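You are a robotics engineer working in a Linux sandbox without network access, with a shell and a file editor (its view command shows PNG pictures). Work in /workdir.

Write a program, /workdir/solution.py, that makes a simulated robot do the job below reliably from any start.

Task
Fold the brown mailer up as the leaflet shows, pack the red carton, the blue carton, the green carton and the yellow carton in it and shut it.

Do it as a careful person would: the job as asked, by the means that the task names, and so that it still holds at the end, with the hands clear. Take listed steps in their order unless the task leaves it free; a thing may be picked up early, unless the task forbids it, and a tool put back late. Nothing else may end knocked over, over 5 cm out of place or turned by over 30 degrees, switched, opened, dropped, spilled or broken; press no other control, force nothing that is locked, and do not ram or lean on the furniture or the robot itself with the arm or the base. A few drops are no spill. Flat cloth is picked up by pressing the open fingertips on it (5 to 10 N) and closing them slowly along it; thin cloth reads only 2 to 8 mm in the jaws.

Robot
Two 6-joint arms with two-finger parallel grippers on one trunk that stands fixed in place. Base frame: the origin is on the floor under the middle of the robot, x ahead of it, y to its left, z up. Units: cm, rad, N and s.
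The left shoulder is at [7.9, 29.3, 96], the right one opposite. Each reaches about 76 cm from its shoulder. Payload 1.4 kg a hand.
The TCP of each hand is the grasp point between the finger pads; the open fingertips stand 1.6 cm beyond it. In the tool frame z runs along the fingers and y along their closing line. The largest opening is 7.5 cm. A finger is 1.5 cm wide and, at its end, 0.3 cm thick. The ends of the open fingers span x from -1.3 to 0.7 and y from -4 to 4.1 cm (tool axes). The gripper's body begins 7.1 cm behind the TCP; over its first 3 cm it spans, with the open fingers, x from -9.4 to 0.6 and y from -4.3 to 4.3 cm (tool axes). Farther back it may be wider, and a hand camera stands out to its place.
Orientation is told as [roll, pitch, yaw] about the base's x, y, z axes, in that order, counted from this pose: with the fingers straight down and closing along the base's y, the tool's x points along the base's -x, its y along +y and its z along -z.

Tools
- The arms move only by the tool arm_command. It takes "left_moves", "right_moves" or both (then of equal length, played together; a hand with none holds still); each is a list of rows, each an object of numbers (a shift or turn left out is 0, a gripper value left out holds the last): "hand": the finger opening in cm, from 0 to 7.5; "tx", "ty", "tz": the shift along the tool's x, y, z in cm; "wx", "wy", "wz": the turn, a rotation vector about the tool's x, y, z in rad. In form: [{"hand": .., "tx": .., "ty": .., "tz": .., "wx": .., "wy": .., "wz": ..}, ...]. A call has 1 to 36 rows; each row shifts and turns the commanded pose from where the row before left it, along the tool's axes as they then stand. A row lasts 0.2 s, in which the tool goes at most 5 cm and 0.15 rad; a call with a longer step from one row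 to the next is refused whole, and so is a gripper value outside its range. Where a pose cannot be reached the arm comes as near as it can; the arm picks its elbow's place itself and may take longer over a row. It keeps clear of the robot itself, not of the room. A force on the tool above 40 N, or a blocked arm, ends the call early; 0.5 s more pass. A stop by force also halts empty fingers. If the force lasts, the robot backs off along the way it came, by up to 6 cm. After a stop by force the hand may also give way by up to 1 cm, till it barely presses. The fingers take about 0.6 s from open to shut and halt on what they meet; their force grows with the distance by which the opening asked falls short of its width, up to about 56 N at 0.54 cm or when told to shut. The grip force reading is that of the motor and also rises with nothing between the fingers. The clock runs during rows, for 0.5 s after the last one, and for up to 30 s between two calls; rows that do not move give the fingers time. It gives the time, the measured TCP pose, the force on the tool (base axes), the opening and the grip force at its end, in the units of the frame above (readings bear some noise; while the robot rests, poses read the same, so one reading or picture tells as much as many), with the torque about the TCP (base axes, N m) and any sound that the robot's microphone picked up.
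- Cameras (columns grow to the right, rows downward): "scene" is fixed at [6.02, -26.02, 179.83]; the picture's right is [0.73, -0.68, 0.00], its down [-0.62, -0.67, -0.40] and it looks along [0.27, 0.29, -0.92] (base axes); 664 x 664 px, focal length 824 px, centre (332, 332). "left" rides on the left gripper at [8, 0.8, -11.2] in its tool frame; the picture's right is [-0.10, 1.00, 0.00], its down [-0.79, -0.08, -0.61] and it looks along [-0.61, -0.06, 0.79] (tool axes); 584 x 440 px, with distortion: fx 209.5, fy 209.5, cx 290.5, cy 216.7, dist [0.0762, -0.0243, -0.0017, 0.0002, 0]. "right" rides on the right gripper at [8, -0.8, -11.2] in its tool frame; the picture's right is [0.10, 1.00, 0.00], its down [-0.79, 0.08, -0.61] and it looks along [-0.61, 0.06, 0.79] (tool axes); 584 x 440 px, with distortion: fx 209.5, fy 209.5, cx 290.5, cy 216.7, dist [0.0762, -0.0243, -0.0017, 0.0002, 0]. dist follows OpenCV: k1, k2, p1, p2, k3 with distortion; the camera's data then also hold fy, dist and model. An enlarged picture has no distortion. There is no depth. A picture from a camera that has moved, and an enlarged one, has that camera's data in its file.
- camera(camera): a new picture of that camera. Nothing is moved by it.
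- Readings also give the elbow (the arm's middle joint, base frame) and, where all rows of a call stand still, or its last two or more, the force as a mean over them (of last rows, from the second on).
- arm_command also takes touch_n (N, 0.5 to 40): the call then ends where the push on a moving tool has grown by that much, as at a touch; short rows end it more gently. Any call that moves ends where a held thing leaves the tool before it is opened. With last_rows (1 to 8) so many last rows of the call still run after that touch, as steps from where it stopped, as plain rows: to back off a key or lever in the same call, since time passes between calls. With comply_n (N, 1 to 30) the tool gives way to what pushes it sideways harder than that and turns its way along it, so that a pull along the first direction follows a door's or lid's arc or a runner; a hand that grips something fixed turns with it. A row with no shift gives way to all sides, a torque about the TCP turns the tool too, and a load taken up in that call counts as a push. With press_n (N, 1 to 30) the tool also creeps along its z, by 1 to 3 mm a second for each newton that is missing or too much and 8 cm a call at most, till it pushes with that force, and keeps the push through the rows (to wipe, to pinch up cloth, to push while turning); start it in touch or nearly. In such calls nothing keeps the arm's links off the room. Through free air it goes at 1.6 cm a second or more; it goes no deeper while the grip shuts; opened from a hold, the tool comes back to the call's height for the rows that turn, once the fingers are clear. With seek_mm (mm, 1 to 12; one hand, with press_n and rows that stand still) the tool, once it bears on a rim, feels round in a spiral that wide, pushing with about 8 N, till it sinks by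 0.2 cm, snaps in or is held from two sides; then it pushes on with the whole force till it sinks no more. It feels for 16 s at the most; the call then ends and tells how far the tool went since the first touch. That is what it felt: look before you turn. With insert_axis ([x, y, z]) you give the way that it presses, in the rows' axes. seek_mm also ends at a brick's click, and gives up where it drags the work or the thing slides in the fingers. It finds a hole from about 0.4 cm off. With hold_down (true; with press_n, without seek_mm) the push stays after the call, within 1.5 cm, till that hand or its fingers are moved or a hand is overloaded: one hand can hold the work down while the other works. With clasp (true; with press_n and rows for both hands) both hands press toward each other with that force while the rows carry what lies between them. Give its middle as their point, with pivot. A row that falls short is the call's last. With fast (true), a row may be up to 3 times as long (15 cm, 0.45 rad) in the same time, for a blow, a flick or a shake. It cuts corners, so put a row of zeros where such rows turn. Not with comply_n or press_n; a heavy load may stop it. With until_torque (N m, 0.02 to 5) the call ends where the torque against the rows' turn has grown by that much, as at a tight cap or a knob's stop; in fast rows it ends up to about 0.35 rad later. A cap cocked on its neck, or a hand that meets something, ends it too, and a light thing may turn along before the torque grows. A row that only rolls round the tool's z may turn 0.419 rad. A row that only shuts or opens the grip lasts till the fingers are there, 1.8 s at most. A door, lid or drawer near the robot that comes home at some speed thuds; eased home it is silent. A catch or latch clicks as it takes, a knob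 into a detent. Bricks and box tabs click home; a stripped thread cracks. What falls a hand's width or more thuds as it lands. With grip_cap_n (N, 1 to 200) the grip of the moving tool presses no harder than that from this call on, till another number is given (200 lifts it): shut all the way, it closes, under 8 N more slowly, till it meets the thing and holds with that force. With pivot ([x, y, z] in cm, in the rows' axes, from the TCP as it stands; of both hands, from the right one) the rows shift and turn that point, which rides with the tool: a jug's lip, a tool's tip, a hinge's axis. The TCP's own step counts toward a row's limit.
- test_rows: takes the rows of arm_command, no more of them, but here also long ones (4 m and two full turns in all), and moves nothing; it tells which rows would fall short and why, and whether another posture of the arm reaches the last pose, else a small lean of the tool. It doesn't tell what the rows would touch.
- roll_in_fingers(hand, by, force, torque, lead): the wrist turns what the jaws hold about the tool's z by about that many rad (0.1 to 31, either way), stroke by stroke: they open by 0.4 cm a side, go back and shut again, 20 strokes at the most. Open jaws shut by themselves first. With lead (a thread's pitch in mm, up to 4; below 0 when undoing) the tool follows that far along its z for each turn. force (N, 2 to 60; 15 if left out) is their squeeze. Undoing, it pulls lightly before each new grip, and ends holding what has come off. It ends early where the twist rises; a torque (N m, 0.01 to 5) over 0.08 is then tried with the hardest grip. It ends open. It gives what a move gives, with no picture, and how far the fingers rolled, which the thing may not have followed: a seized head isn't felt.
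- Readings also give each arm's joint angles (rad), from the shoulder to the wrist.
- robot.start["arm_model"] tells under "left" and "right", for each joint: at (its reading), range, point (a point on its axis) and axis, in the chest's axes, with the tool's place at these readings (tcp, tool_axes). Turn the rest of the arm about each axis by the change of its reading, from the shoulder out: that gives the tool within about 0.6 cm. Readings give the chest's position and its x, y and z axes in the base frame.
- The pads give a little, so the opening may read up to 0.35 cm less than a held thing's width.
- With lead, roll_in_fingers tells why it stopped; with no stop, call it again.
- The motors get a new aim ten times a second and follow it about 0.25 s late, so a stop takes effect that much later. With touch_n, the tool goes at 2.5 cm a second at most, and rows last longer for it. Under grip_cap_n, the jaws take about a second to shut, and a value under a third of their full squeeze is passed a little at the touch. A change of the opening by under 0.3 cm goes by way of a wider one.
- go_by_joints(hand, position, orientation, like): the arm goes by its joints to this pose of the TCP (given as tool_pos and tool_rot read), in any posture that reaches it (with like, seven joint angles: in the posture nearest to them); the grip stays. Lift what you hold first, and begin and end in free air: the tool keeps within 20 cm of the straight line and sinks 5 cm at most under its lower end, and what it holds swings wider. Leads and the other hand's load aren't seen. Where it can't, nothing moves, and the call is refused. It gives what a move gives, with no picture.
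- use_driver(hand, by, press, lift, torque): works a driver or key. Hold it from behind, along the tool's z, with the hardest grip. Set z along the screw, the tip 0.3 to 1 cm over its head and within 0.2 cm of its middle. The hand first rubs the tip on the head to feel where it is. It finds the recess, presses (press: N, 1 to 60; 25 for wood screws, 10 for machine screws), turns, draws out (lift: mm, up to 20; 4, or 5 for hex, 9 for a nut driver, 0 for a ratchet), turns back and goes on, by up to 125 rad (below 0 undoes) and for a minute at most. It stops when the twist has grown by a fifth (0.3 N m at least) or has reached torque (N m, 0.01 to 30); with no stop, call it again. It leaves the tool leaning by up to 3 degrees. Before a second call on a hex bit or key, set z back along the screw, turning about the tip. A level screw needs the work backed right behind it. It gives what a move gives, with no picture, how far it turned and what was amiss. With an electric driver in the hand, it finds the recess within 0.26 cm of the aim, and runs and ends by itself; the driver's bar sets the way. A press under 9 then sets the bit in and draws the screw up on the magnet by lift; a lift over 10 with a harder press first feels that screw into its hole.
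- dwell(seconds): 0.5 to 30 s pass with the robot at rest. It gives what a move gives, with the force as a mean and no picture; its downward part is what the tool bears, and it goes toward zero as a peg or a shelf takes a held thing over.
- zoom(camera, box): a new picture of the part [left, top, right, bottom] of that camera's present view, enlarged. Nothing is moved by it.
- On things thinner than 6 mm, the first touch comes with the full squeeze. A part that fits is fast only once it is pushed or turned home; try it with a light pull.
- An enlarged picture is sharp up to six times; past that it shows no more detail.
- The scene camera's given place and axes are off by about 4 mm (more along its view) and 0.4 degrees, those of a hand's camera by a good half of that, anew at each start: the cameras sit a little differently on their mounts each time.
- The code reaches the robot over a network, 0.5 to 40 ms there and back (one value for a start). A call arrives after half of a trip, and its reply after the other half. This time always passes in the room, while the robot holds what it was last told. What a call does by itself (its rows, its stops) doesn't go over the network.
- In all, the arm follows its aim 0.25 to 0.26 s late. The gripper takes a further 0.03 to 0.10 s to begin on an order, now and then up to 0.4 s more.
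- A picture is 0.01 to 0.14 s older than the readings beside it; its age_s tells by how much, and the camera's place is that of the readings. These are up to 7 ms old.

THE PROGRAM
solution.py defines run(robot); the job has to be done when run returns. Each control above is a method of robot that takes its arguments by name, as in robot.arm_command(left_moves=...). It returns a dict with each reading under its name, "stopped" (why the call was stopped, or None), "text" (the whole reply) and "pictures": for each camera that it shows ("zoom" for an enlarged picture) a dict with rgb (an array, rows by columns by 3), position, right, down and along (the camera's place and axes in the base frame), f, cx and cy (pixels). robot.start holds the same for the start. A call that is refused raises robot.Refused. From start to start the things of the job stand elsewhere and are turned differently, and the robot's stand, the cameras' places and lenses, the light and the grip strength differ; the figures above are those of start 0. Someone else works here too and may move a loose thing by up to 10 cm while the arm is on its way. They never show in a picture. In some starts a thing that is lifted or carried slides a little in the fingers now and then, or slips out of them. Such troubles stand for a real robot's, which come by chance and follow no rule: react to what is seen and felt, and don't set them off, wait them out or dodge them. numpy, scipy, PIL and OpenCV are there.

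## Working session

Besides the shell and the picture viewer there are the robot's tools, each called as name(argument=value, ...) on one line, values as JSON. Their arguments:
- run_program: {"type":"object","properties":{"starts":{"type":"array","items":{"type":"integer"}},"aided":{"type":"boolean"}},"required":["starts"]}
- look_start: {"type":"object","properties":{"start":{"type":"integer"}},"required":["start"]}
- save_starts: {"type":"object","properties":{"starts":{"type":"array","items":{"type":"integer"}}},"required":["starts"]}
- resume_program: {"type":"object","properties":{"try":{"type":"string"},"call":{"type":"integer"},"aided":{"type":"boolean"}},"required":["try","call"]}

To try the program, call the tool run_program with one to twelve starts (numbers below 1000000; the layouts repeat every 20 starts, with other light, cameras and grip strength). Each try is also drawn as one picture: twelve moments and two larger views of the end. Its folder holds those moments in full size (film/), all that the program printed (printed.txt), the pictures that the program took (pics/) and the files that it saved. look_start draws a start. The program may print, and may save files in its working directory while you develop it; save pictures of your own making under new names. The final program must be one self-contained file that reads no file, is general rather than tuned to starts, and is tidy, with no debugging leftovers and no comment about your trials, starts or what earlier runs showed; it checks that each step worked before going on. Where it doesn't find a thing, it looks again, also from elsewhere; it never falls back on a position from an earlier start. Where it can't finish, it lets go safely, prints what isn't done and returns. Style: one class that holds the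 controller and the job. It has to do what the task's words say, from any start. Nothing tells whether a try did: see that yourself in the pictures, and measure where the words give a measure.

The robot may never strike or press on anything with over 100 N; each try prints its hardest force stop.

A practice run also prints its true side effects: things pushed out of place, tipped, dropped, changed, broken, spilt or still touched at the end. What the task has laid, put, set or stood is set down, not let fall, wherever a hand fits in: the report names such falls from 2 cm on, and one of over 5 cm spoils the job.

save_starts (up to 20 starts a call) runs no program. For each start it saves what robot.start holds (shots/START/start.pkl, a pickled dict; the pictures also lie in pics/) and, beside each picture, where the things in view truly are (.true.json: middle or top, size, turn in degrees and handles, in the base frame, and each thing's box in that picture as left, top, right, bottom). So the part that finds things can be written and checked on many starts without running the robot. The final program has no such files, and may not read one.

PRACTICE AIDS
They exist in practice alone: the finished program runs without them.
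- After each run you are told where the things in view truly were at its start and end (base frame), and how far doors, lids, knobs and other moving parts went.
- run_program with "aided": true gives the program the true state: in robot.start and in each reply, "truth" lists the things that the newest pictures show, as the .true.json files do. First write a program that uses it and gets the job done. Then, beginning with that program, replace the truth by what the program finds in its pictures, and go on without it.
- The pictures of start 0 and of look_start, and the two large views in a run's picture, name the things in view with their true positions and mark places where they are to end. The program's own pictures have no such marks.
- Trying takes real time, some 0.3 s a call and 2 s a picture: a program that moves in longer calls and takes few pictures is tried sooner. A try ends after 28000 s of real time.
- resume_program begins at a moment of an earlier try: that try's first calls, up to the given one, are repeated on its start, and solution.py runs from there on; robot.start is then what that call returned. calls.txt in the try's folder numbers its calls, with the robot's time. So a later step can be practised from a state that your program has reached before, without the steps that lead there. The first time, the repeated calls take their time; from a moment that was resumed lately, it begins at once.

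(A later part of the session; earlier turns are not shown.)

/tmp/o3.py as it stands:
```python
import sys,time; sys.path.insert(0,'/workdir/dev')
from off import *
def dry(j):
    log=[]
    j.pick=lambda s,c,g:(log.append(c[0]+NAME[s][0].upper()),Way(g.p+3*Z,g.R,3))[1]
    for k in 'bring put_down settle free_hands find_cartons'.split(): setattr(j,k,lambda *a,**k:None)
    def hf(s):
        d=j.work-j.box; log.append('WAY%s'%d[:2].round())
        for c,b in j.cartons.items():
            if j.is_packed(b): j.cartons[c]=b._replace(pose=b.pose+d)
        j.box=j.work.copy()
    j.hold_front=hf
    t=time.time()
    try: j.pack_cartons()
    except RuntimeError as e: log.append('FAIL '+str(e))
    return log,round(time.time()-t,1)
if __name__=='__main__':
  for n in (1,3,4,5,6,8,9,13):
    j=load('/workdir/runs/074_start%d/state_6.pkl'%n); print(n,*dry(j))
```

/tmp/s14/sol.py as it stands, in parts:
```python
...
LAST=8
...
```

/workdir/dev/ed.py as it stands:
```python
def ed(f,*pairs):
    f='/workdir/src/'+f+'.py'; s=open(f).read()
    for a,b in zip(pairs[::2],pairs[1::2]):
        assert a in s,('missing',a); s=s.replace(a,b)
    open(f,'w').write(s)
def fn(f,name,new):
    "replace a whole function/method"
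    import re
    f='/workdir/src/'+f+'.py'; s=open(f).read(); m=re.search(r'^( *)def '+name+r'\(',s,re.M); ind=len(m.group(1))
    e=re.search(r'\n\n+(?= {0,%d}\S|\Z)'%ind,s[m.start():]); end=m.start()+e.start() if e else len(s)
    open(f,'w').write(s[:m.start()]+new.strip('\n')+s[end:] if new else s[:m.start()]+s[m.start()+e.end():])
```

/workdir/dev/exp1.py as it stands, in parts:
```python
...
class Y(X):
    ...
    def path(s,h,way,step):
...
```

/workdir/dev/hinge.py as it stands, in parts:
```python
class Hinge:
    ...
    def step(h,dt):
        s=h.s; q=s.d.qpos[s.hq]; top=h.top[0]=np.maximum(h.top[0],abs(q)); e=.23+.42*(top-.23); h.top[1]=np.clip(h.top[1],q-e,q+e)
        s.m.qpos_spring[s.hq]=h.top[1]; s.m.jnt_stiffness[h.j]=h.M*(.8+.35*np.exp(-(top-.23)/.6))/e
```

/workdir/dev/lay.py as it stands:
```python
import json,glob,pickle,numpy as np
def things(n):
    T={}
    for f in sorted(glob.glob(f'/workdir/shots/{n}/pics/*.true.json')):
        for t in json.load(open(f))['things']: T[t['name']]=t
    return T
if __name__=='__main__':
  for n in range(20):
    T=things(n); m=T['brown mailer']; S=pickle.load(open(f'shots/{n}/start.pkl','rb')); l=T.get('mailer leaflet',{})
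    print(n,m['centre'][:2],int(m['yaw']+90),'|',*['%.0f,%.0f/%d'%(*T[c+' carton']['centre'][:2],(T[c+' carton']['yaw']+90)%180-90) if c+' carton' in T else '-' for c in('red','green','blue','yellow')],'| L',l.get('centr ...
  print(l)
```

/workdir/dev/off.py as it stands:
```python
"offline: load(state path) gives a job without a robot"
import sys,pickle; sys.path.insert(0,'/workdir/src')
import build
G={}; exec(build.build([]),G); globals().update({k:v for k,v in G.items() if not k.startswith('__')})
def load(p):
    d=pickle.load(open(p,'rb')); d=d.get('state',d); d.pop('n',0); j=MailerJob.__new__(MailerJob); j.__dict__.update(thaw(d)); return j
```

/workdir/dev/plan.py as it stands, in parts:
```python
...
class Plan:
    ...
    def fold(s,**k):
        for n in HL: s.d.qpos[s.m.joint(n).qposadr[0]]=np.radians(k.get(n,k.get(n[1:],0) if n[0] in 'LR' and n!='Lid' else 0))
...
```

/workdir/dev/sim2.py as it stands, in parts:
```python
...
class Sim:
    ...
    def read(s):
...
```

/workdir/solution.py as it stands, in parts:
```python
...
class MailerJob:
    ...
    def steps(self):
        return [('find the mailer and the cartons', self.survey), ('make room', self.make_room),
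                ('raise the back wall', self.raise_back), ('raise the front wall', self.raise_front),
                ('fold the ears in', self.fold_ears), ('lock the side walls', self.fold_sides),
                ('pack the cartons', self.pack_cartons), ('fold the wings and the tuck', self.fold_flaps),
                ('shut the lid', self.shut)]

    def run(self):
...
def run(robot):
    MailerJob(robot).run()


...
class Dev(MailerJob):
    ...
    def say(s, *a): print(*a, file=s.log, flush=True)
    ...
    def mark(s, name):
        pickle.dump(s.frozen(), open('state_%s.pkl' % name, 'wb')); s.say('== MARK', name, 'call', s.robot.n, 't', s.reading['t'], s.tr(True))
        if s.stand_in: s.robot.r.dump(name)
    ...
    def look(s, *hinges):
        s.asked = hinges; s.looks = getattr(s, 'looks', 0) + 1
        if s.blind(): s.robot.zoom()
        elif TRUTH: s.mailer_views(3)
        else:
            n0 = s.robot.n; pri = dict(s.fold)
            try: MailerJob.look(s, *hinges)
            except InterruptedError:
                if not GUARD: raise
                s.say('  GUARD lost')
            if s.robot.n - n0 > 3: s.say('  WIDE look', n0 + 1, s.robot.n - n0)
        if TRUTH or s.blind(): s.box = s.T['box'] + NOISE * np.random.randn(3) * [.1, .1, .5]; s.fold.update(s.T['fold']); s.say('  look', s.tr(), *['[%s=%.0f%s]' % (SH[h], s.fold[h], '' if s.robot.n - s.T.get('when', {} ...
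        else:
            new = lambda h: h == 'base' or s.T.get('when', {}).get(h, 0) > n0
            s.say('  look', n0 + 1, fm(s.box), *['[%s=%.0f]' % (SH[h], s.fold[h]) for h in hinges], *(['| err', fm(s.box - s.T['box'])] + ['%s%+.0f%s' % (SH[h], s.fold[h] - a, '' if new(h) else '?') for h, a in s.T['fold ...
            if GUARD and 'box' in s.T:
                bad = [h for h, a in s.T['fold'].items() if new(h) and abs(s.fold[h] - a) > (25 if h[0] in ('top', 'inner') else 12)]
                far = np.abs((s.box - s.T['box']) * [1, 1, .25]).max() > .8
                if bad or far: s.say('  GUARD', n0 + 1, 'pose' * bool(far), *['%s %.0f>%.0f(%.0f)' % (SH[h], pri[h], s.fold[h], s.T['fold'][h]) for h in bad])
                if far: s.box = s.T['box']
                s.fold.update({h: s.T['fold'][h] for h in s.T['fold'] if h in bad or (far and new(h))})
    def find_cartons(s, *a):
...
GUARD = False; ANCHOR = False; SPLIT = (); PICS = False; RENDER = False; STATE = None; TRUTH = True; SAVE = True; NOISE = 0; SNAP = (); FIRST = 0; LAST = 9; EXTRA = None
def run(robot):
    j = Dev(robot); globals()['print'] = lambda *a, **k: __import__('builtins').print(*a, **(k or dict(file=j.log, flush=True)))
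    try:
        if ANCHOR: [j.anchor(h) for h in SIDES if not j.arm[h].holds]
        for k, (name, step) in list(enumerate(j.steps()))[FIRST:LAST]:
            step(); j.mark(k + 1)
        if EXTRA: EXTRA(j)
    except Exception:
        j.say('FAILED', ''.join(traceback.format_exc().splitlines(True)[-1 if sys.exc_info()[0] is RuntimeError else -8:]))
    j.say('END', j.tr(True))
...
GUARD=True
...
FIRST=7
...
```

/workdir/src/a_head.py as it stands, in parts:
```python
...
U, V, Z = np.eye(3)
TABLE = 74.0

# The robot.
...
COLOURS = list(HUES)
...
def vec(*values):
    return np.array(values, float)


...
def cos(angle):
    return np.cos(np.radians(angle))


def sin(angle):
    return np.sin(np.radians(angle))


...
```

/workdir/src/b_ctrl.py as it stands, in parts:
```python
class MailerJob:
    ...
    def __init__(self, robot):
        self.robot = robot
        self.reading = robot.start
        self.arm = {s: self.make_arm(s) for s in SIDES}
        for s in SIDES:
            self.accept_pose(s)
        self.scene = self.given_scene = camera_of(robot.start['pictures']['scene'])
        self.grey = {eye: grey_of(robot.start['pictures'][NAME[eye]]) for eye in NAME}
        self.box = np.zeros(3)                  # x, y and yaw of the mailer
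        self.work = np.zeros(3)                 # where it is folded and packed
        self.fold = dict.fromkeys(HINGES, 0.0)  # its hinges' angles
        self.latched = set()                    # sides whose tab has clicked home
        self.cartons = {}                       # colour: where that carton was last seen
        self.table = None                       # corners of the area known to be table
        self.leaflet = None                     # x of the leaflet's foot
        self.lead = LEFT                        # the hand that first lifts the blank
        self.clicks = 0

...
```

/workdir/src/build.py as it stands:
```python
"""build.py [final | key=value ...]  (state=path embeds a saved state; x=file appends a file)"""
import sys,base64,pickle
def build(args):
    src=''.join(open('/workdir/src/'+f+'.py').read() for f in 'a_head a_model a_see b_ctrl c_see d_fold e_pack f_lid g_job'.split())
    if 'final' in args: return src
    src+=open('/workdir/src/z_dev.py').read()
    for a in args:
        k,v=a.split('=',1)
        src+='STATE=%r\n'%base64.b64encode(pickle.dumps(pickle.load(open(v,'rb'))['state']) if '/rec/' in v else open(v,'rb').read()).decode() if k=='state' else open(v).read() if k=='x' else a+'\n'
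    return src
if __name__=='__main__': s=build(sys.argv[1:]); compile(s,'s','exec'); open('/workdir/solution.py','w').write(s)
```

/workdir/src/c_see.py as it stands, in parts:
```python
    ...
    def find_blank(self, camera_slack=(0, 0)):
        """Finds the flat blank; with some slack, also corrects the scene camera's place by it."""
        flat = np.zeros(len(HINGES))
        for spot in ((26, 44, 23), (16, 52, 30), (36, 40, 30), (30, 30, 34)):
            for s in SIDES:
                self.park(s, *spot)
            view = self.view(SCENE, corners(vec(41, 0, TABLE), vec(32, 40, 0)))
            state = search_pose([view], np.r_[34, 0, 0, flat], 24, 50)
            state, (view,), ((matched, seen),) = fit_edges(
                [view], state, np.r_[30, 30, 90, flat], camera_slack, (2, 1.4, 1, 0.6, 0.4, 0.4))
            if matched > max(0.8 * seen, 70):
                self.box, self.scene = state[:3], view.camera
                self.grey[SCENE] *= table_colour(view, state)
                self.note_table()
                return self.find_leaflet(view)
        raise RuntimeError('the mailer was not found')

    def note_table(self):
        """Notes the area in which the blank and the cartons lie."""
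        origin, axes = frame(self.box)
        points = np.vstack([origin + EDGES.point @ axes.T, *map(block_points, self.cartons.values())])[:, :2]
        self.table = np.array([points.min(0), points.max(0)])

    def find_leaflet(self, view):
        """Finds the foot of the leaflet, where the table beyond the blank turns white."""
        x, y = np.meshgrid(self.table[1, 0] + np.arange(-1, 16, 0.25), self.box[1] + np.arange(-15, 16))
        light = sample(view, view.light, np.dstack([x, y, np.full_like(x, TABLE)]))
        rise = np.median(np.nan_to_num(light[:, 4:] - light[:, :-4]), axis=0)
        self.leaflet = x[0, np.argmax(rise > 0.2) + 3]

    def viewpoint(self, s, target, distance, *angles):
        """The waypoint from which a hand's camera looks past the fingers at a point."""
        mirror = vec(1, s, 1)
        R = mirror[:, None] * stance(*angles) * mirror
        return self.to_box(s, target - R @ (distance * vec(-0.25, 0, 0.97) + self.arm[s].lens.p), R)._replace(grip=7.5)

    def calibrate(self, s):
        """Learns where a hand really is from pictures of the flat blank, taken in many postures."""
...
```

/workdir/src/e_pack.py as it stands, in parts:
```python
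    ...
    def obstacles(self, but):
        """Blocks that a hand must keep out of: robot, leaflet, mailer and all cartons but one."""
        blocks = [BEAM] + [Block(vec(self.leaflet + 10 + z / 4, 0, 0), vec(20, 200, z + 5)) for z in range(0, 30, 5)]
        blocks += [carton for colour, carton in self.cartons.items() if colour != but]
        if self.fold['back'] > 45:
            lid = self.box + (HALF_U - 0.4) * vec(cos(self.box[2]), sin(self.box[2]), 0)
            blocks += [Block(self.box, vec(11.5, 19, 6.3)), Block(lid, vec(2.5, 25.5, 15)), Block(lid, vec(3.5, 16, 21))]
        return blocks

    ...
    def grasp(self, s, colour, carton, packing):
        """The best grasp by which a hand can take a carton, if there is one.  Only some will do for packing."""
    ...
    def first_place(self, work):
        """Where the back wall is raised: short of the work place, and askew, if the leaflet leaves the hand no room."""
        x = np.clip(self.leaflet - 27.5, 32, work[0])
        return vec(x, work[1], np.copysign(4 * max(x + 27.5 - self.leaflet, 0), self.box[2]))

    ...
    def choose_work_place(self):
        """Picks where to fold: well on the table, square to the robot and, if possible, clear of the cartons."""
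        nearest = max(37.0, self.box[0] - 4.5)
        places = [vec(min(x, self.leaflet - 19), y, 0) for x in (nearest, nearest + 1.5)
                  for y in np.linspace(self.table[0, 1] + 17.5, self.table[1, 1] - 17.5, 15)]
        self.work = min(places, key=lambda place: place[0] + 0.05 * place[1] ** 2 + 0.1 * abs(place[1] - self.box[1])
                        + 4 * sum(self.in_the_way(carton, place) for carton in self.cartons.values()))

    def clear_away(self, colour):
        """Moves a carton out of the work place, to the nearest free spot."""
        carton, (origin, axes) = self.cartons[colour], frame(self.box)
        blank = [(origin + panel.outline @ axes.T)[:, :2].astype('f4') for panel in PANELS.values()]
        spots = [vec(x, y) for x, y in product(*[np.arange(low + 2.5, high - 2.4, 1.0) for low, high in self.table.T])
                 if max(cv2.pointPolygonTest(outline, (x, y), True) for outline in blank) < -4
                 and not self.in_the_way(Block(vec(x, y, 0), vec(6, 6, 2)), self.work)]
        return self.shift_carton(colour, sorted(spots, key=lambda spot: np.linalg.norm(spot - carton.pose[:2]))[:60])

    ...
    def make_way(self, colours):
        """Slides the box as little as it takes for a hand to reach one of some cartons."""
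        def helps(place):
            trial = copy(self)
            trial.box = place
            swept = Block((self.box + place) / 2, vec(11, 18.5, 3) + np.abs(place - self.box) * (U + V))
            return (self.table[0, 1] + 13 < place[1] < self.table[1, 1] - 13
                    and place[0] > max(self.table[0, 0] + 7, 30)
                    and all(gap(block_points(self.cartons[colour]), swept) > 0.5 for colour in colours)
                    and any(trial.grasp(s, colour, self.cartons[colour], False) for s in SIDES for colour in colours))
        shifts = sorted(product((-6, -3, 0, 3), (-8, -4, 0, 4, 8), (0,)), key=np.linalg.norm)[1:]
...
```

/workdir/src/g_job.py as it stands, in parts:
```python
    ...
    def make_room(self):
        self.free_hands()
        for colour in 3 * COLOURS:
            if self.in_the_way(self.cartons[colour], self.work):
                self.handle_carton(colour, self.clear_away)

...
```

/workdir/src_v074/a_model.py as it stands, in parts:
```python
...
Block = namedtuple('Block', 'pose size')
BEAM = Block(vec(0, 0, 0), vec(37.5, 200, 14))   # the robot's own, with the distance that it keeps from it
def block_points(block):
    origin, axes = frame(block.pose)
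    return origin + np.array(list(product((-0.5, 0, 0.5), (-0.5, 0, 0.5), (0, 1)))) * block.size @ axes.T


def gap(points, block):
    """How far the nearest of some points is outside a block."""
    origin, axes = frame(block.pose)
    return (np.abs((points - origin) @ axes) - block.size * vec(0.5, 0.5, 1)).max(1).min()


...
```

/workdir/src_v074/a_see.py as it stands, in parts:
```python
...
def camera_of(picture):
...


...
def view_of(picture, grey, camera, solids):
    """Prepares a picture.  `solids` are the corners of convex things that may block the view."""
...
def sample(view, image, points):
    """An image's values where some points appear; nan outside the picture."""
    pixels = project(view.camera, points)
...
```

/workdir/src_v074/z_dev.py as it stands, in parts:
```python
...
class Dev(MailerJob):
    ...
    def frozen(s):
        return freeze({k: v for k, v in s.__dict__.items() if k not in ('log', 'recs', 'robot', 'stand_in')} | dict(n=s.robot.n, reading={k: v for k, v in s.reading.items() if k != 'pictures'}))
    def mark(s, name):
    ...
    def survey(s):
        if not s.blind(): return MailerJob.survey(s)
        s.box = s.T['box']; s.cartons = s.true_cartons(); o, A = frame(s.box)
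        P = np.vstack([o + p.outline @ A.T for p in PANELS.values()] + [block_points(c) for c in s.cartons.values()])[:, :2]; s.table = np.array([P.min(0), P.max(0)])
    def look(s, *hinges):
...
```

```bash
cd /workdir && sed -n 75,273p src/a_see.py; cat > /tmp/o4.py <<'EOF'
import sys,time,glob; sys.path.insert(0,'/workdir/dev')
from off import *
for d in sorted(glob.glob('/workdir/runs/07[014]_start*')):
    try: r=pickle.load(open(d+'/rec/0003.pkl','rb')); j=load(d+'/state_1.pkl')
    except Exception as e: continue
    pic=dict(r['pic']); pic['rgb']=cv2.imdecode(pic['rgb'],1); t=camera_of(pic)
    view=view_of(pic,j.grey[0],t._replace(p=j.scene.p,R=j.scene.R@j.given_scene.R.T@t.R),[])
    y,z=np.meshgrid(j.box[1]+np.arange(-40,40.1,1),np.arange(1,9,.5))
    L=sample(view,view.light,np.dstack([j.leaflet+.5+z/4,y,TABLE+z])); top=np.nanmax(np.nan_to_num(L),0)-np.nanmedian(np.nanmax(L[:,30:51],0))
    print(d[-9:],round(y[0,0],1),''.join('#' if a>-.07 else '+' if a>-.14 else '-' if a>-.21 else '.' if a>-3 else ' ' for a in top))
EOF
python3 /tmp/o4.py 2>/dev/null
```

```text
    pixels = project(view.camera, points)
    return map_coordinates(image, [pixels[..., 1], pixels[..., 0]], order=1, cval=np.nan)


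def in_sight(view, points):
    return sample(view, view.blocked, points) > depth(view.camera, points) + 1


def first_hit(eye, points, shape):
    """The first panel on the ray to each point, and how far beyond the point it lies."""
    origins, axes = shape
    starts, rays = np.einsum('ki,kij->kj', eye - origins, axes)[:, None], unit(points - eye) @ axes
    reach = -starts[..., 2] / (rays[..., 2] + 1e-9)
    cells = np.clip((starts[..., :2] + reach[..., None] * rays[..., :2] + 30) * 10 + 0.5, 0, 599).astype(int)
    reach[(PANEL_MAP[cells[..., 1], cells[..., 0]] != np.arange(len(axes))[:, None]) | (reach < 0)] = np.inf
    return reach.argmin(0), reach.min(0) - np.linalg.norm(points - eye, axis=1)


def contours(view, shape):
    """Points on the visible edges of the mailer.

    With each come its outward normal across the line of sight, its panel, and whether it is on the silhouette.
    """
    origins, axes = shape
    panel, eye = EDGES.panel, view.camera.p
    points, along, out = (np.einsum('nij,nj->ni', axes[panel], part) for part in EDGES[1:])
    points += origins[panel]
    face, rays = axes[panel, :, 2], unit(points - eye)
    across = np.cross(rays, along)
    normals = unit(across) * np.sign(dot(across, out))[:, None]
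    near_face = -face * np.sign(dot(face, rays))[:, None]
    points += CARD / 2 * near_face * np.where(dot(near_face, normals) > 0, 1, 0.5)[:, None]
    behind, drop = first_hit(eye, points + 0.4 * normals, shape)
    distinct = (drop * np.abs(dot(face, rays)) > 1) | (np.abs(dot(axes[behind, :, 2], face)) < 0.7)
    seen = (distinct & (drop > -0.7) & (first_hit(eye, points, shape)[1] > -0.6)
            & (np.linalg.norm(across, axis=1) > 0.3) & in_sight(view, points))
    return points[seen], normals[seen], panel[seen], np.isinf(drop[seen])


def table_colour(view, state):
    """The colour that the grey table has round the mailer."""
    points, normals, _, silhouette = contours(view, shape_of(state))
    channels = cv2.split(cv2.cvtColor(view.hsv, cv2.COLOR_HSV2RGB))
    colour = np.nanmedian([sample(view, channel, (points + normals)[silhouette]) for channel in channels], axis=1)
    return colour / colour[1]


def find_edges(view, points, normals, silhouette, radius):
    """How far along its normal the edge in the picture lies from each point, and how clear it is (0 to 1)."""
    step = np.maximum(radius / 7, 0.6 * depth(view.camera, points) / view.camera.f[0])
    probes = points[:, None] + (normals * step[:, None])[:, None] * np.arange(-11, 12)[:, None]
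    brown, light = (np.diff(sample(view, image, probes)) for image in (view.brown, view.light))
    slopes = np.nan_to_num(np.where(silhouette[:, None], -brown, 1.5 * np.abs(light)))
    strength = np.lib.stride_tricks.sliding_window_view(slopes, 6, 1) @ vec(0.3, 0.7, 1, 1, 0.7, 0.3)
    before, middle, after = strength[:, :-2], strength[:, 1:-1], strength[:, 2:]
    peaks = np.clip(middle, 0, 0.7) * (middle > np.maximum(before, after))
    best = np.arange(len(points)), (peaks * np.exp(-(np.arange(-7, 8) / 8) ** 2)).argmax(1)
    fine = np.clip((after - before)[best] / (4 * middle - 2 * before - 2 * after + 1e-9)[best], -0.5, 0.5)
    return (best[1] - 7 + fine) * step, np.clip((peaks[best] - 0.15) / 0.3, 0, 1)


def fit_edges(views, state, slack, camera_slack, radii):
    """Moves the mailer's model and the cameras so that its edges lie on those in the pictures.

    `state` is x, y, yaw and the hinges' angles; `slack` is how far each may be off, and
    `camera_slack` that of each camera, in cm and degrees.  Gives the new state and views,
    and for each view the number of silhouette points that match and the number in sight.
    """
    slack = np.r_[slack, np.repeat(camera_slack, 3)]
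    moved, views, count = np.zeros(len(slack)), list(views), len(state)
    for radius in radii:
        shape = origins, axes = shape_of(state)
        pivots = origins + np.einsum('kij,kj->ki', axes, [panel.pivot for panel in PANELS.values()])
        hinges = np.einsum('kij,kj->ki', axes, [panel.axis for panel in PANELS.values()])
        rows, offsets, weights, matches = [], [], [], []
        for k, view in enumerate(views):
            points, normals, panel, silhouette = contours(view, shape)
            offset, clear = find_edges(view, points, normals, silhouette, radius)
            row = np.zeros((len(points), len(slack)))
            row[:, :2] = normals[:, :2]
            row[:, 2] = np.radians(np.cross(points - frame(state)[0], normals)[:, 2])
            row[:, 3:count] = CARRIES[panel] * np.radians(
                np.cross(points, normals) @ hinges.T - normals @ np.cross(hinges, pivots).T)
            row[:, count + 6 * k:][:, :6] = -np.c_[normals, np.radians(np.cross(points - view.camera.p, normals))]
            rows.append(row * slack)
            offsets.append(offset)
            weights.append(clear * np.where(silhouette, 1, 0.3 * (radius < 0.8)))
            matches.append((((clear > 0) & (np.abs(offset) < 0.15))[silhouette].sum(), silhouette.sum()))
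        rows, offsets, weights = map(np.concatenate, (rows, offsets, weights))
        change = np.zeros(len(slack))
        for scale in (radius / 2, radius / 4, radius / 5, radius / 5):
            weighted = rows.T * weights / (scale ** 2 + (offsets - rows @ change) ** 2) / 6
            change = np.linalg.solve(weighted @ rows + np.eye(len(slack)), weighted @ offsets - moved)
        moved += change
        change *= slack
        state = state + change[:count]
        views = [view._replace(camera=view.camera._replace(p=view.camera.p + shift, R=turn(*swing) @ view.camera.R))
                 for view, (shift, swing) in zip(views, change[count:].reshape(-1, 2, 3))]
    return state, views, np.array(matches)


def search_pose(views, state, reach, swing):
    """The state, shifted and turned as far as need be, whose silhouette fits the pictures best."""
    shifts = np.array(list(product(np.arange(-reach, reach + 0.1, 1.2), repeat=2))) @ np.eye(2, 3)
    found = []
    for yaw in np.arange(-swing, swing + 1, 5):
        turned, score = np.r_[state[:2], state[2] + yaw, state[3:]], 0
        for view in views:
            points, normals, _, silhouette = contours(view._replace(blocked=view.blocked + 1e3), shape_of(turned))
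            points, normals = points[silhouette][::2] + shifts[:, None], normals[silhouette][::2]
            inside, outside = (sample(view, view.brown, points + side * normals).clip(0.3, 0.7) for side in (-0.9, 0.9))
            score = score + np.nansum((inside - outside) * in_sight(view, points), axis=1)
        turned[:3] += shifts[np.argmax(score)]
        found.append((np.max(score), turned))
    return max(found, key=lambda pair: pair[0])[1]


def agreement(views, state, radius=0.5):
    """How well the edges of the mailer in a state agree with the pictures.  Edges that coincide count once."""
    shape, total = shape_of(state), 0
    for view in views:
        points, normals, _, silhouette = contours(view, shape)
        offset, clear = find_edges(view, points, normals, silhouette, radius)
        found = project(view.camera, points + offset[:, None] * normals) / view.camera.f
        crowd = np.clip(1 - cdist(found, found) * depth(view.camera, points) / 0.6, 0, 1).sum(0)
        total += (clear * np.exp(-2 * (offset / radius) ** 2) - 0.35) @ (np.where(silhouette, 1, 0.7) / crowd)
    return total


def search_hinges(views, state, hinges, choices, radius=0.5):
    """The state, with some hinges at whichever choice of angles agrees best with the pictures."""
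    def merit(other):
        return agreement(views, other, radius) - min(np.abs(other - state).max() / 5, 3)
    states = np.tile(state, (len(choices), 1))
    states[:, [3 + HINGES.index(hinge) for hinge in hinges]] = np.reshape(choices, (len(choices), -1))
    return max([state, *states], key=merit)


def fit_mailer(views, state, slack, hinges):
    """Fits the mailer's model to the pictures, of which the first is the scene camera's.

    The named hinges may be at any angle.  Gives the agreement, the part of the silhouette that matches, and the state.
    """
    def best_fit(*settings):
        fits = [fit_edges(views, state, slack * free, camera_slack, radii) for free, radii in settings]
        return max(fits, key=lambda fit: agreement(fit[1], fit[0]))
    camera_slack, rigid = [0.05, 0.02] + [0.08, 0.2] * (len(views) - 1), np.arange(len(state)) < 3
    state, views, _ = best_fit((rigid, (2, 1.4, 1, 0.7, 0.5)), (1, (2, 1.4, 1, 0.7, 0.5)), (1, (0.7, 0.5, 0.5)))
    for s in SIDES:
        if ('top', s) in hinges:                # a side wall's end curls as one
            choices = [(outer, 0.37 * curl, 0.63 * curl) for outer in range(0, 91, 6) for curl in range(0, 200, 15)]
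            state = search_hinges(views, state, [('outer', s), ('top', s), ('inner', s)], choices, 0.8)
    for hinge in hinges:
        state = search_hinges(views, state, [hinge], range(-48, 140, 4))
    for hinge, play in zip(HINGES[1:], slack[4:]):
        if play > 1 or hinge in hinges:
            state = search_hinges(views, state, [hinge], state[3 + HINGES.index(hinge)] + play * np.arange(-5, 6))
    state, views, matches = best_fit((rigid, (0.35, 0.35)), (1, (0.35, 0.35)), (1, (0.7, 0.5, 0.35)))
    return agreement(views, state), matches[:, 0].sum() / (matches[:, 1].sum() + 10), state


def patch_of(view, colour, paler=1.0):
    """The pixels that have a carton's colour, with the paler ones that adjoin them, and the spots that they look at."""
    hue, saturation, value = view.hsv.transpose(2, 0, 1)
    middle, spread, least = HUES[colour]
    off = np.where(value * saturation > 14, np.abs((hue - middle + 180) % 360 - 180), 180)
    strong, weak = (cv2.medianBlur(((off < spread + 2 * (part - 1)) & (saturation > least / part)).astype('u1'), 3)
                    for part in (1, paler))
    regions, camera = cv2.connectedComponents(weak)[1], view.camera
    pixels = np.argwhere(np.isin(regions, regions[strong > 0]))[:, ::-1]
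    rays = np.c_[(pixels - camera.centre) / camera.f, np.ones(len(pixels))] @ camera.R.T
    return pixels, (camera.p + rays * (TABLE + 1.5 - camera.p[2]) / np.minimum(rays[:, 2:], -1e-3))[:, :2]


def fit_carton(view, colour, area):
    """The block on the table that best explains a patch of a carton's colour, after its misfit in cm."""
    def misfit(pose, size, extent):
        return (project(camera, block_points(Block(pose, size))) @ ways).max(0) - extent - 0.07
    camera, fits, spots = view.camera, [(np.inf, None)], patch_of(view, colour)[1]
    spots = spots[((spots > area[0]) & (spots < area[1])).all(1)]
    if len(spots) < 25:
        return fits[0]
    spots = spots[::len(spots) // 300 + 1]
    centre = spots[(np.linalg.norm(spots - spots[:, None], axis=2) < 4).sum(1).argmax()]
    ways = np.array([(cos(a), sin(a)) for a in range(0, 360, 10)]).T * depth(camera, vec(*centre, TABLE)) / camera.f[0]
    for paler in (1, 1.7, 2.8):                 # glare bleaches the glossy print
        pixels, spots = patch_of(view, colour, paler)
        for _ in range(3):
            near = np.linalg.norm(spots - centre, axis=1) < 6.5
            centre = spots[near].mean(0)
        extent = (pixels[near] @ ways).max(0)
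        for order, doubt in (((0, 1, 2), 1), ((0, 2, 1), 2.5), ((1, 2, 0), 3.5)):
            known = CARTON[list(order)], extent
            start = min((vec(*centre, yaw) for yaw in range(0, 180, 15)), key=lambda pose: misfit(pose, *known).std())
            fit = least_squares(misfit, start, args=known, loss='soft_l1', f_scale=0.08, x_scale=(1, 1, 20))
            fits.append((np.abs(fit.fun).mean() * doubt, Block(fit.x, known[0])))
    return min(fits, key=lambda pair: pair[0])
```

```bash
cd /workdir && python3 /tmp/o4.py 2>&1 | grep -v Warn | tail -30
```

```text
Traceback (most recent call last):
  File "/tmp/o4.py", line 9, in <module>
    L=sample(view,view.light,np.dstack([j.leaflet+.5+z/4,y,TABLE+z])); top=np.nanmax(np.nan_to_num(L),0)-np.nanmedian(np.nanmax(L[:,30:51],0))
                                        ^^^^^^^^^
AttributeError: 'MailerJob' object has no attribute 'leaflet'
```

```bash
cd /workdir && sed -i "s|    pic=dict|    n=int(d.split('start')[1]); j.leaflet=55.2 if n in (0,13) else 65.2 if n in (9,14,15,16) else 70.2 if n in (1,2,10,11) else 60.2\n    pic=dict|" /tmp/o4.py; python3 /tmp/o4.py 2>&1 | grep -v "Warn\|nanmax" | tail -30
```

```text
70_start0 -38.4      ................-###########....################+#########..................
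70_start1 -34.7 .................+###########+++-####+##########++########+......................
70_start2 -38.8 ................+############+#-####+#####################.......................
70_start3 -26.4 ....................###########################################.----..........   
70_start7 -49.4  ......................##############.-##########################...............-
71_start0 -38.4      ................-###########....################+#########..................
1_start10 -30.7 ................##.......--++++++####+#####################..........            
71_start7 -49.4   .....................##############.-##########################................
74_start1 -34.7 .................-###########+++-####+##########++########+......................
4_start13 -30.8 .............+###########-+--################++########..........................
74_start3 -26.4 ....................###########################################.----..........   
74_start4 -34.6          .............############-++-##########################.----------------
74_start5 -27.8 ...............################################+#########..............          
74_start6 -37.9 .......................########+++##+###################++########..-------------
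74_start8 -32.1 .......................##########################################...###..........
74_start9 -39.1 ..........................##############++##########################.............
```

```bash
cd /workdir && cat > /tmp/e4.py <<'EOF'
import sys; sys.path.insert(0,'/workdir/dev')
from ed import *
fn('c_see','find_leaflet','''
    def find_leaflet(self, view):
        """Finds the leaflet: its foot, where the table beyond the blank turns white, and its two ends."""
        x, y = np.meshgrid(self.table[1, 0] + np.arange(-1, 16, 0.25), self.box[1] + np.arange(-15, 16))
        light = sample(view, view.light, np.dstack([x, y, np.full_like(x, TABLE)]))
        rise = np.median(np.nan_to_num(light[:, 4:] - light[:, :-4]), axis=0)
        foot = x[0, np.argmax(rise > 0.2) + 3]
        y, z = np.meshgrid(self.box[1] + np.arange(-15, 15, 0.5), np.arange(1, 12))

        def brightness(offset):
            return sample(view, view.light, np.dstack([foot + 0.5 + z / 4, y + offset, TABLE + z]))
        ends = [brightness(s * (LEAFLET / 2 - 0.7)) - brightness(s * (LEAFLET / 2 + 0.7)) for s in SIDES]
        self.leaflet = vec(foot, y[0, np.nansum(np.clip(ends, -0.3, 0.3), (0, 1)).argmax()])
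''')
ed('b_ctrl',"# x of the leaflet's foot","# x and y of the middle of its foot")
ed('a_head',"TABLE = 74.0\n","TABLE = 74.0                                    # height\nLEAFLET = 42.0                                  # width\n")
ed('e_pack',"""        blocks = [BEAM] + [Block(vec(self.leaflet + 10 + z / 4, 0, 0), vec(20, 200, z + 5)) for z in range(0, 30, 5)]
""","""        x, y = self.leaflet
        blocks = [BEAM] + [Block(vec(x + 10 + z / 4, y, 0), vec(20, LEAFLET + 1, z + 5)) for z in range(0, 30, 5)]
""","self.leaflet - 27.5","self.leaflet[0] - 27.5","27.5 - self.leaflet,","27.5 - self.leaflet[0],","self.leaflet - 19","self.leaflet[0] - 19")
EOF
python3 /tmp/e4.py; python3 - <<'EOF'
s=open('/tmp/o4.py').read()
s=s[:s.index('    y,z=')]+"    j.cartons={}; j.note_table(); j.find_leaflet(view); print(d[-9:],j.leaflet.round(1))\n"
exec(s)
EOF
```

```text
70_start0 [55.4  3.1]
70_start1 [70.5  2.3]
70_start2 [70.3 -2.8]
70_start3 [60.5 14.6]
70_start7 [60.5 -5.9]
71_start0 [55.5  3.1]
1_start10 [71.1  5.3]
71_start7 [60.5 -5.9]
74_start1 [70.5  2.3]
4_start13 [55.3  2.7]
74_start3 [60.5 15.1]
74_start4 [60.4  7.9]
74_start5 [60.4  8.2]
74_start6 [60.   6.1]
74_start8 [59.7 11.4]
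74_start9 [65.3  6.9]
```

```bash
cd /workdir && cat >> dev/off.py <<'EOF'
LY={1:2.3,3:15,4:7.9,5:8.2,6:6.1,8:11.4,9:6.9,13:2.7}
def load74(n,k):
    j=load('/workdir/runs/074_start%d/state_%d.pkl'%(n,k)); j.leaflet=vec(j.leaflet,LY[n]); return j
EOF
cat > /tmp/o5.py <<'EOF'
import sys,time; sys.path.insert(0,'/workdir/dev'); sys.path.insert(0,'/tmp')
from o3 import *
for n in (5,8): print(n,*dry(load74(n,6)))
j=load74(5,6); print(j.box,j.cartons['yellow'],j.table)
for s in SIDES:
    g=j.grasp(s,'yellow',j.cartons['yellow'],False); print(s,g and (g.p,g.R,g.grip))
EOF
python3 /tmp/o5.py; grep "cartons" runs/074_start5/log.txt | head -5
```

```text
5 ['rL', 'gL', 'bR', 'FAIL the yellow carton cannot be reached'] 0.6
8 ['rL', 'bR', 'bR', 'yR', 'yR', 'gL', 'gL'] 0.5
[36.78  0.75 -0.2 ] Block(pose=array([41.95, -8.99, 26.64]), size=array([6.2, 3.2, 2. ])) [[ 15.38 -17.9 ]
 [ 57.13  34.91]]
1 None
-1 None
  cartons red 8.5,23.2/156 blue 33.0,-19.0/14 green 18.4,21.4/160 yellow 18.8,-21.8/104
  cartons red 8.5,23.2/156 blue 33.0,-19.0/14 green 18.4,21.4/161 yellow 27.8,-14.4/44
  cartons red 8.5,23.3/156 blue 33.0,-19.0/14 green 18.4,21.4/160 yellow 27.6,-14.3/44
  cartons red 8.5,23.2/157 blue 32.8,-18.6/14 green 18.4,21.4/161 yellow 19.4,-15.9/45
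  cartons red 6.6,30.9/138 blue 17.4,-16.9/176 green 15.6,26.2/143 yellow 12.8,-9.9/32
```

```bash
cd /workdir && sed -n '/MARK 1/,/MARK 2/p' runs/074_start5/log.txt | cut -c1-150; sed -n '/MARK 6/,/MARK 7/p' runs/074_start5/log.txt | grep -v withdraw| cut -c1-150 | head -24
```

```text
== MARK 1 call 80 t 87.1 box 28.4,12.2,-18.0/0
81 90 withdraw r @9.9,22.0,14.0 e-0.3,0.6,-0.2 F-1,1,2 w7.51  box 28.4,12.2,-18.0/0
82 93 approach r @18.8,21.8,5.8 e-0.3,-0.0,-0.1 F-1,1,1 w5.80  box 28.4,12.2,-18.0/0
  see right 0.02 yellow 0.3,0.2,1.7 
84 95 pick r @19.1,21.5,0.8 e-0.1,0.1,0.0 F0,0,2 w5.80  box 28.4,12.2,-18.0/0
85 98 pick r @19.1,21.5,0.8 e0.1,-0.2,-0.0 F-2,1,1 w3.08  box 28.4,12.2,-18.0/0
86 99 pick r @19.1,21.5,3.8 e0.2,-0.1,-0.1 F1,-0,-2 w3.08  box 28.4,12.2,-18.0/0
87 102 bring r @28.4,14.5,4.0 e0.2,-0.1,0.2 F-4,4,1 w3.08  box 28.4,12.2,-18.0/0
88 103 put_down r @28.4,14.5,1.0 e-0.0,0.1,0.1 F1,0,1 w3.08  box 28.4,12.2,-18.0/0
89 104 put_down r @28.4,14.5,1.0 e-0.0,0.0,-0.1 F1,-1,1 w3.91  box 28.4,12.2,-18.0/0
90 106 withdraw r @28.4,14.5,8.0 e0.3,-0.2,-0.2 F0,0,-2 w3.91  box 28.4,12.2,-18.0/0
91 108 withdraw r @9.9,22.0,14.0 e-0.1,0.1,-0.1 F4,-2,0 w7.52  box 28.4,12.2,-18.0/0
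  look 92 28.4,12.2,-18.0 | err 0.0,-0.0,-0.0
  see scene 2.19 yellow -1.7,-2.1,-8.1 
  see scene 2.04 yellow -0.4,-1.1,-8.1 
  see left 0.02 yellow -0.2,0.4,0.1 
  cartons red 8.5,23.2/156 blue 33.0,-19.0/14 green 18.4,21.4/161 yellow 27.8,-14.4/44
100 111 approach r @27.8,14.4,5.8 e-0.2,-0.2,0.3 F-3,3,1 w5.80  box 28.4,12.2,-18.0/0
  see right 0.02 yellow 0.3,0.2,0.5 
102 112 pick r @28.2,14.4,0.8 e-0.2,0.1,0.3 F0,0,2 w5.80  box 28.4,12.2,-18.0/0
103 116 pick r @28.2,14.4,0.8 e-0.0,-0.1,0.1 F-1,0,0 w3.09  box 28.4,12.2,-18.0/0
104 117 pick r @28.2,14.4,3.8 e0.1,-0.2,0.0 F-1,-0,-1 w3.09  box 28.4,12.2,-18.0/0
105 117 bring r @28.4,14.5,4.0 e-0.1,-0.1,-0.0 F-1,-1,-3 w3.09  box 28.4,12.2,-18.0/0
106 119 put_down r @28.4,14.5,1.0 e-0.2,-0.1,0.1 F-1,2,2 w3.09  box 28.4,12.2,-18.0/0
107 120 put_down r @28.4,14.5,1.0 e-0.2,-0.0,-0.2 F-0,-0,1 w3.88  box 28.4,12.2,-18.0/0
108 122 withdraw r @28.4,14.5,8.0 e0.2,-0.1,-0.0 F-0,-2,-2 w3.88  box 28.4,12.2,-18.0/0
109 124 withdraw r @9.9,22.0,14.0 e-0.0,0.4,-0.1 F2,-1,-0 w7.50  box 28.4,12.2,-18.0/0
  look 110 28.4,12.2,-18.0 | err -0.0,-0.0,-0.0
  see scene 2.28 yellow -1.7,-2.1,-8.1 
  see scene 1.97 yellow -0.5,-1.1,-27.4 
  see left 0.02 yellow -0.1,0.4,0.2 
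  cartons red 8.5,23.3/156 blue 33.0,-19.0/14 green 18.4,21.4/160 yellow 27.6,-14.3/44
118 127 approach r @27.6,14.3,5.8 e-0.0,-0.3,0.1 F-5,4,-0 w5.81  box 28.4,12.2,-18.0/0
  see right 0.02 yellow 0.3,0.2,0.4 
moving the yellow carton: the yellow carton is not where it was
120 128 withdraw r @27.6,14.3,5.8 e-0.0,-0.3,0.1 F-4,4,1 w5.81  box 28.4,12.2,-18.0/0
121 130 withdraw r @9.9,22.0,14.0 e0.5,0.2,-0.3 F2,-1,0 w7.51  box 28.4,12.2,-18.0/0
  look 122 28.4,12.2,-18.0 | err 0.0,-0.0,-0.0
  see scene 0.02 red -0.1,0.1,0.6 
  see scene 0.02 green -0.2,0.2,0.6 
  see left 0.02 blue -0.1,0.6,-0.2 
  see left 0.02 yellow -0.0,0.3,0.6 
  cartons red 8.5,23.2/157 blue 32.8,-18.6/14 green 18.4,21.4/161 yellow 19.4,-15.9/45
== MARK 2 call 133 t 129.5 box 28.4,12.2,-18.0/0
== MARK 6 call 407 t 580.2 box 36.7,0.6,-1.0/0 F=88 B=87 Lfe=89 Lbe=89 Lo=90 Lt=80 Li=99 Rfe=89 Rbe=89 Ro=90 Rt=80 Ri=99
  look 412 36.8,0.7,-0.3 | err 0.1,0.1,0.7
  see scene 1.33 red -1.6,1.4,72.8 
  see scene 0.03 green -0.2,0.2,0.9 
  see scene 1.59 yellow -1.2,-1.8,-13.0 
  see left 0.08 red -0.3,0.1,0.0 
  see right 0.01 blue 0.1,0.0,0.1 
  see right 0.01 yellow 0.1,-0.2,0.3 
  cartons red 6.6,30.9/138 blue 17.4,-16.9/176 green 15.6,26.2/143 yellow 12.8,-9.9/32
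427 592 approach l @6.6,30.9,5.8 e-0.6,-0.1,-0.0 F-0,-1,2 w5.77  box 36.7,0.6,-1.0/0
  see left 0.02 red 0.1,0.4,0.2 
429 594 pick l @7.0,31.2,0.8 e-0.2,-0.1,0.0 F-1,-0,2 w5.77  box 36.7,0.6,-1.0/0
430 597 pick l @7.0,31.2,0.8 e0.1,0.1,-0.0 F-3,-0,2 w3.13  box 36.7,0.6,-1.0/0
431 598 pick l @7.0,31.2,3.8 e0.3,0.1,-0.1 F1,-1,-2 w3.13  box 36.7,0.6,-1.0/0
432 602 bring l @-0.3,3.4,8.2 e-0.3,-0.0,-0.0 F-2,3,1 w3.13  box 36.7,0.6,-1.0/0
433 603 pack l @1.7,3.4,3.8 e-0.2,0.0,0.0 F-3,2,1 w3.13  box 36.7,0.6,-1.0/0
434 604 pack l @1.7,3.4,3.8 e0.1,-0.2,0.0 F-3,2,1 w3.13  box 36.7,0.6,-1.0/0
435 605 pack l @1.7,3.4,3.8 e-0.0,0.1,-0.1 F2,-1,-0 w3.13  box 36.7,0.6,-1.0/0
436 606 put_down l @2.2,3.4,1.5 e-0.1,0.1,0.0 F-1,0,1 w3.13  box 36.7,0.6,-1.0/0
437 608 put_down l @2.2,3.4,1.5 e0.2,-0.2,0.1 F-3,1,1 w4.02  box 36.7,0.6,-1.0/0
  look 441 36.8,0.7,-0.2 | err 0.1,0.1,0.8
  see scene 0.05 red 0.1,0.1,1.6 
  cartons red 2.3,3.4/90 blue 17.4,-16.9/176 green 15.7,26.2/143 yellow 12.8,-9.9/31
445 617 approach r @12.8,9.9,5.8 e0.3,-0.4,0.2 F-5,2,0 w5.76  box 36.7,0.6,-1.0/0
```

```bash
cd /workdir && cat > /tmp/e5.py <<'EOF'
import sys; sys.path.insert(0,'/workdir/dev')
from ed import *
ed('e_pack',"vec(6, 6, 2)), self.work)]","vec(7.5, 7.5, 2)), self.work)]",
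'''        def helps(place):
            trial = copy(self)
            trial.box = place
            swept = Block((self.box + place) / 2, vec(11, 18.5, 3) + np.abs(place - self.box) * (U + V))
''','''        def clearance(place):
            return min(gap(block_points(self.cartons[colour]), Block(place, vec(11, 18.5, 3))) for colour in colours)

        def helps(place):
            trial = copy(self)
            trial.box = place
''',"""                    and all(gap(block_points(self.cartons[colour]), swept) > 0.5 for colour in colours)
""","""                    and min(clearance(place), clearance((self.box + place) / 2)) > min(clearance(self.box), 0.5)
""")
ed('g_job',"3 * COLOURS","5 * COLOURS")
EOF
python3 /tmp/e5.py
cat > /tmp/o6.py <<'EOF'
import sys,time; sys.path.insert(0,'/workdir/dev'); sys.path.insert(0,'/tmp')
from o3 import *
print(*dry(load74(5,6)))
rng=np.random.default_rng(0); N=F=W=0
for it in range(14):
  for n in (1,3,4,6,8,9,13):
    j=load74(n,6); c=COLOURS[rng.integers(4)]
    while 1:
        a=rng.uniform(0,360); b=j.cartons[c]; b=b._replace(pose=b.pose+vec(*(rng.uniform(3,10)*vec(cos(a),sin(a))),rng.uniform(-20,20))); P=block_points(b)
        if min(gap(P,o) for o in j.obstacles(c))>.5 and abs(P[:,1]-j.leaflet[1]).max()<27.5 and gap(P,Block(j.box,vec(10.6,41.2,3)))>0: break
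    j.cartons[c]=b; log,t=dry(j); N+=1
    if any('WAY' in x or 'FAIL' in x for x in log): print(n,c,(b.pose-j.box).round(1),round(j.leaflet[0]-b.pose[0],1),log,t)
print(N)
EOF
python3 /tmp/o6.py
```

```text
['rL', 'gL', 'bR', 'WAY[-3.  4.]', 'yR', 'yR'] 2.2
4 yellow [ 11.1 -12.7  68.7] 15.3 ['rL', 'gL', 'bR', 'bR', 'WAY[-3.  0.]', 'yR'] 1.3
8 yellow [ 14.6  -8.4 155.2] 11.3 ['rL', 'bR', 'bR', 'gL', 'gL', 'WAY[-3.  0.]', 'yR', 'yR'] 1.6
98
```

```bash
cd /workdir && cat > /tmp/e6.py <<'EOF'
import sys; sys.path.insert(0,'/workdir/dev')
from ed import *
ed('z_dev',"if GUARD and 'box' in s.T:","if 'box' in s.T:","if far: s.box = s.T['box']","if far and GUARD: s.box = s.T['box']","                s.fold.update({h: s.T['fold'][h] for h in s.T['fold'] if h in bad","                if GUARD: s.fold.update({h: s.T['fold'][h] for h in s.T['fold'] if h in bad",
"if not GUARD: raise\n","if not GUARD: s.say('  GUARD LOST', n0 + 1); raise\n",
"""        for k, (name, step) in list(enumerate(j.steps()))[FIRST:LAST]:
            step(); j.mark(k + 1)
""","""        steps = [(name, lambda k=k, step=step: (step(), j.mark(k + 1))) for k, (name, step) in list(enumerate(j.steps()))[FIRST:LAST]]
        j.steps = lambda: steps; j.run()
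""")
EOF
python3 /tmp/e6.py; python3 src/build.py TRUTH=False GUARD=False; python3 -m pyflakes solution.py 2>&1 | head; cat dev/g.sh dev/d.sh
```

```text
python3.13: No module named pyflakes
cat $(ls -d runs/* | tail -1)/log.txt | sed 's/aim \[[^]]*\]//; s/w 0.0[0-9]* //; s/  */ /g'
# d.sh N : build stage N and dry-run it from state N-1
export OMP_NUM_THREADS=1
sh dev/mk.sh <<F
def run(robot):
    b=Y(robot); b.resync(); b.track(); stage$1(b)
F
python3 dev/dry.py ${2:-40} $(($1-1)) $1 | sed 's/aim \[[^]]*\]//; s/w -0.[0-9]* //; s/  */ /g' | cut -c1-190
```

```bash
cd /workdir && head -5 dev/sim2.py | cut -c1-250; tail -22 dev/sim2.py | cut -c1-220
```

```text
"""stand-in v2: python3 sim2.py START FIRST LAST [key=value..]"""
import os,sys; os.environ['OMP_NUM_THREADS']='1'; sys.path[:0]=['/workdir/dev','/workdir/src']
import model
from model import *
from lay import things
    def snap(s,tag=''):
        c=s.d.body('base').xpos*100+[0,0,5]; im=np.vstack([render(s.m,s.d,c+e,c,220,.3) for e in s.eyes]); cv2.putText(im,'%.0f %s'%(s.d.time,tag),(3,12),0,.45,(0,255,255)); s.frames.append(im)
    eyes=([-50,8,38],[-8,-60,18])
    def camera(s,camera): return s.zoom(camera,None)
    def zoom(s,camera=None,box=None):
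        if not camera: return s.read()
        c=s.S['pictures'][camera]; p=np.array(c['position']); A=np.array([c['right'],c['down'],c['along']]).T; H,W=c['rgb'].shape[:2]
        if camera!='scene':
            R=Rot.from_euler('xyz',s.S[camera+'_tool_rot']).as_matrix()@R0; o=0 if camera=='left' else 8; p1,R1=s.ch[camera].fk(s.d.qpos[o:o+6]); p=p1+R1@R.T@(p-s.S[camera+'_tool_pos']); A=R1@R.T@A
        l,t,r,b=box or (0,0,W,H); assert 0<=l<r<=W and 0<=t<b<=H; k=420/max(r-l,b-t); w,h=int((r-l)*k),int((b-t)*k); f,cx,cy=c['f']*k,(c['cx']-l)*k,(c['cy']-t)*k
        x,y=np.meshgrid(np.arange(w)+.5,np.arange(h)+.5); V=np.stack([(x-cx)/f,(y-cy)/f,x*0+1],-1).reshape(-1,3)@A.T; V/=np.linalg.norm(V,axis=1)[:,None]; n=len(V); gid=np.zeros(n,np.int32); N=np.zeros(n*3); m=s.m
        m.geom_group[:]=[n_[:5] in(camera[0]+'_cam',camera[0]+'_sta') for n_ in s.names]; mujoco.mj_multiRay(m,s.d,p/100,V.ravel(),np.array([1,0,0,0,0,0],np.uint8),1,-1,gid,np.zeros(n),N,n,3.)
        col=m.geom_rgba[:,:3].copy(); col[[n_[:2] in('l_','r_') for n_ in s.names]]=.2; im=np.where(gid[:,None]<0,.5,col[gid]*(.7+.3*(N.reshape(-1,3)@[-.45,.35,.8]))[:,None])*255
        return dict(s.read(),pictures={'zoom' if box else camera:dict(rgb=im.reshape(h,w,3).astype('u1'),position=p,right=A[:,0],down=A[:,1],along=A[:,2],f=f,cx=cx,cy=cy)})
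    def film(s,out='/workdir/dev/s.png',cols=6):
        F=s.frames[:12]; F=F+[F[0]*0]*(-len(F)%min(cols,len(F))); cv2.imwrite(out,np.vstack([np.hstack(F[i:i+cols]) for i in range(0,len(F),cols)]))
if __name__=='__main__':
    from build import build as mk
    n,a,b=map(int,sys.argv[1:4]); os.makedirs(f'/tmp/s{n}',exist_ok=True); os.chdir(f'/tmp/s{n}'); r=Sim(n); args=[f'FIRST={a}',f'LAST={b}']+sys.argv[4:]
    if a: r.load(a); args.append(f'state=state_{a}.pkl')
    src=mk(args); open('sol.py','w').write(src); G={'__name__':'sol'}; exec(compile(src,'sol.py','exec'),G); G['run'](r)
    if r.frames: r.film()
```

```bash
cd /workdir && (timeout 500 python3 dev/sim2.py 14 0 9 >/tmp/a.txt 2>&1 & timeout 500 python3 dev/sim2.py 12 0 9 > /tmp/b.txt 2>&1; wait); tail -3 /tmp/a.txt; for n in 14 12; do grep -v "^[0-9 ]" /tmp/s$n/log.txt | cut -c1-130 | tail -22; done
```

```text
FAILED     ~~~~~~~~~~~^^
AttributeError: Can't get local object 'run.<locals>.<lambda>'

END box 33.5,0.3,7.0/0
FAILED     ~~~~~~~~~~~^^
AttributeError: Can't get local object 'run.<locals>.<lambda>'

END box 27.7,10.7,-13.0/0
```

```bash
cd /workdir && sed -i "s/('log', 'recs', 'robot', 'stand_in')/('log', 'recs', 'robot', 'stand_in', 'steps')/; s/s.table = np.array(\[P.min(0), P.max(0)\])/s.table = np.array([P.min(0), P.max(0)]); s.leaflet = vec(s.box[0] + 31, s.box[1]); s.lead = s.lead_hand(); s.choose_work_place()/" src/z_dev.py; (timeout 550 python3 dev/sim2.py 14 0 9 >/tmp/a.txt 2>&1 & timeout 550 python3 dev/sim2.py 12 0 9 > /tmp/b.txt 2>&1; wait); tail -3 /tmp/a.txt; for n in 14 12; do grep -v "^[0-9 ]" /tmp/s$n/log.txt | cut -c1-130 | tail -22; done
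```

```text
== MARK 1 call 0 t 0.2 box 33.5,0.3,7.0/0
== MARK 2 call 2 t 4.2 box 33.5,0.3,7.0/0
-- lifting the back wall
-- folding the back
Giving up: folding the back did not work.
Not done: raise the back wall, raise the front wall, fold the ears in, lock the side walls, pack the cartons, fold the wings and t
END box 36.3,0.0,1.6/0 B=55 Lid=81 T=-16 Lbe=31
== MARK 1 call 0 t 0.2 box 27.7,10.7,-13.0/0
== MARK 2 call 13 t 16.7 box 27.7,10.7,-13.0/0
-- lifting the back wall
-- folding the back
Giving up: folding the back did not work.
Not done: raise the back wall, raise the front wall, fold the ears in, lock the side walls, pack the cartons, fold the wings and t
END box 31.4,2.5,-1.9/0 B=53 Lid=81 T=-16 Rbe=34
```

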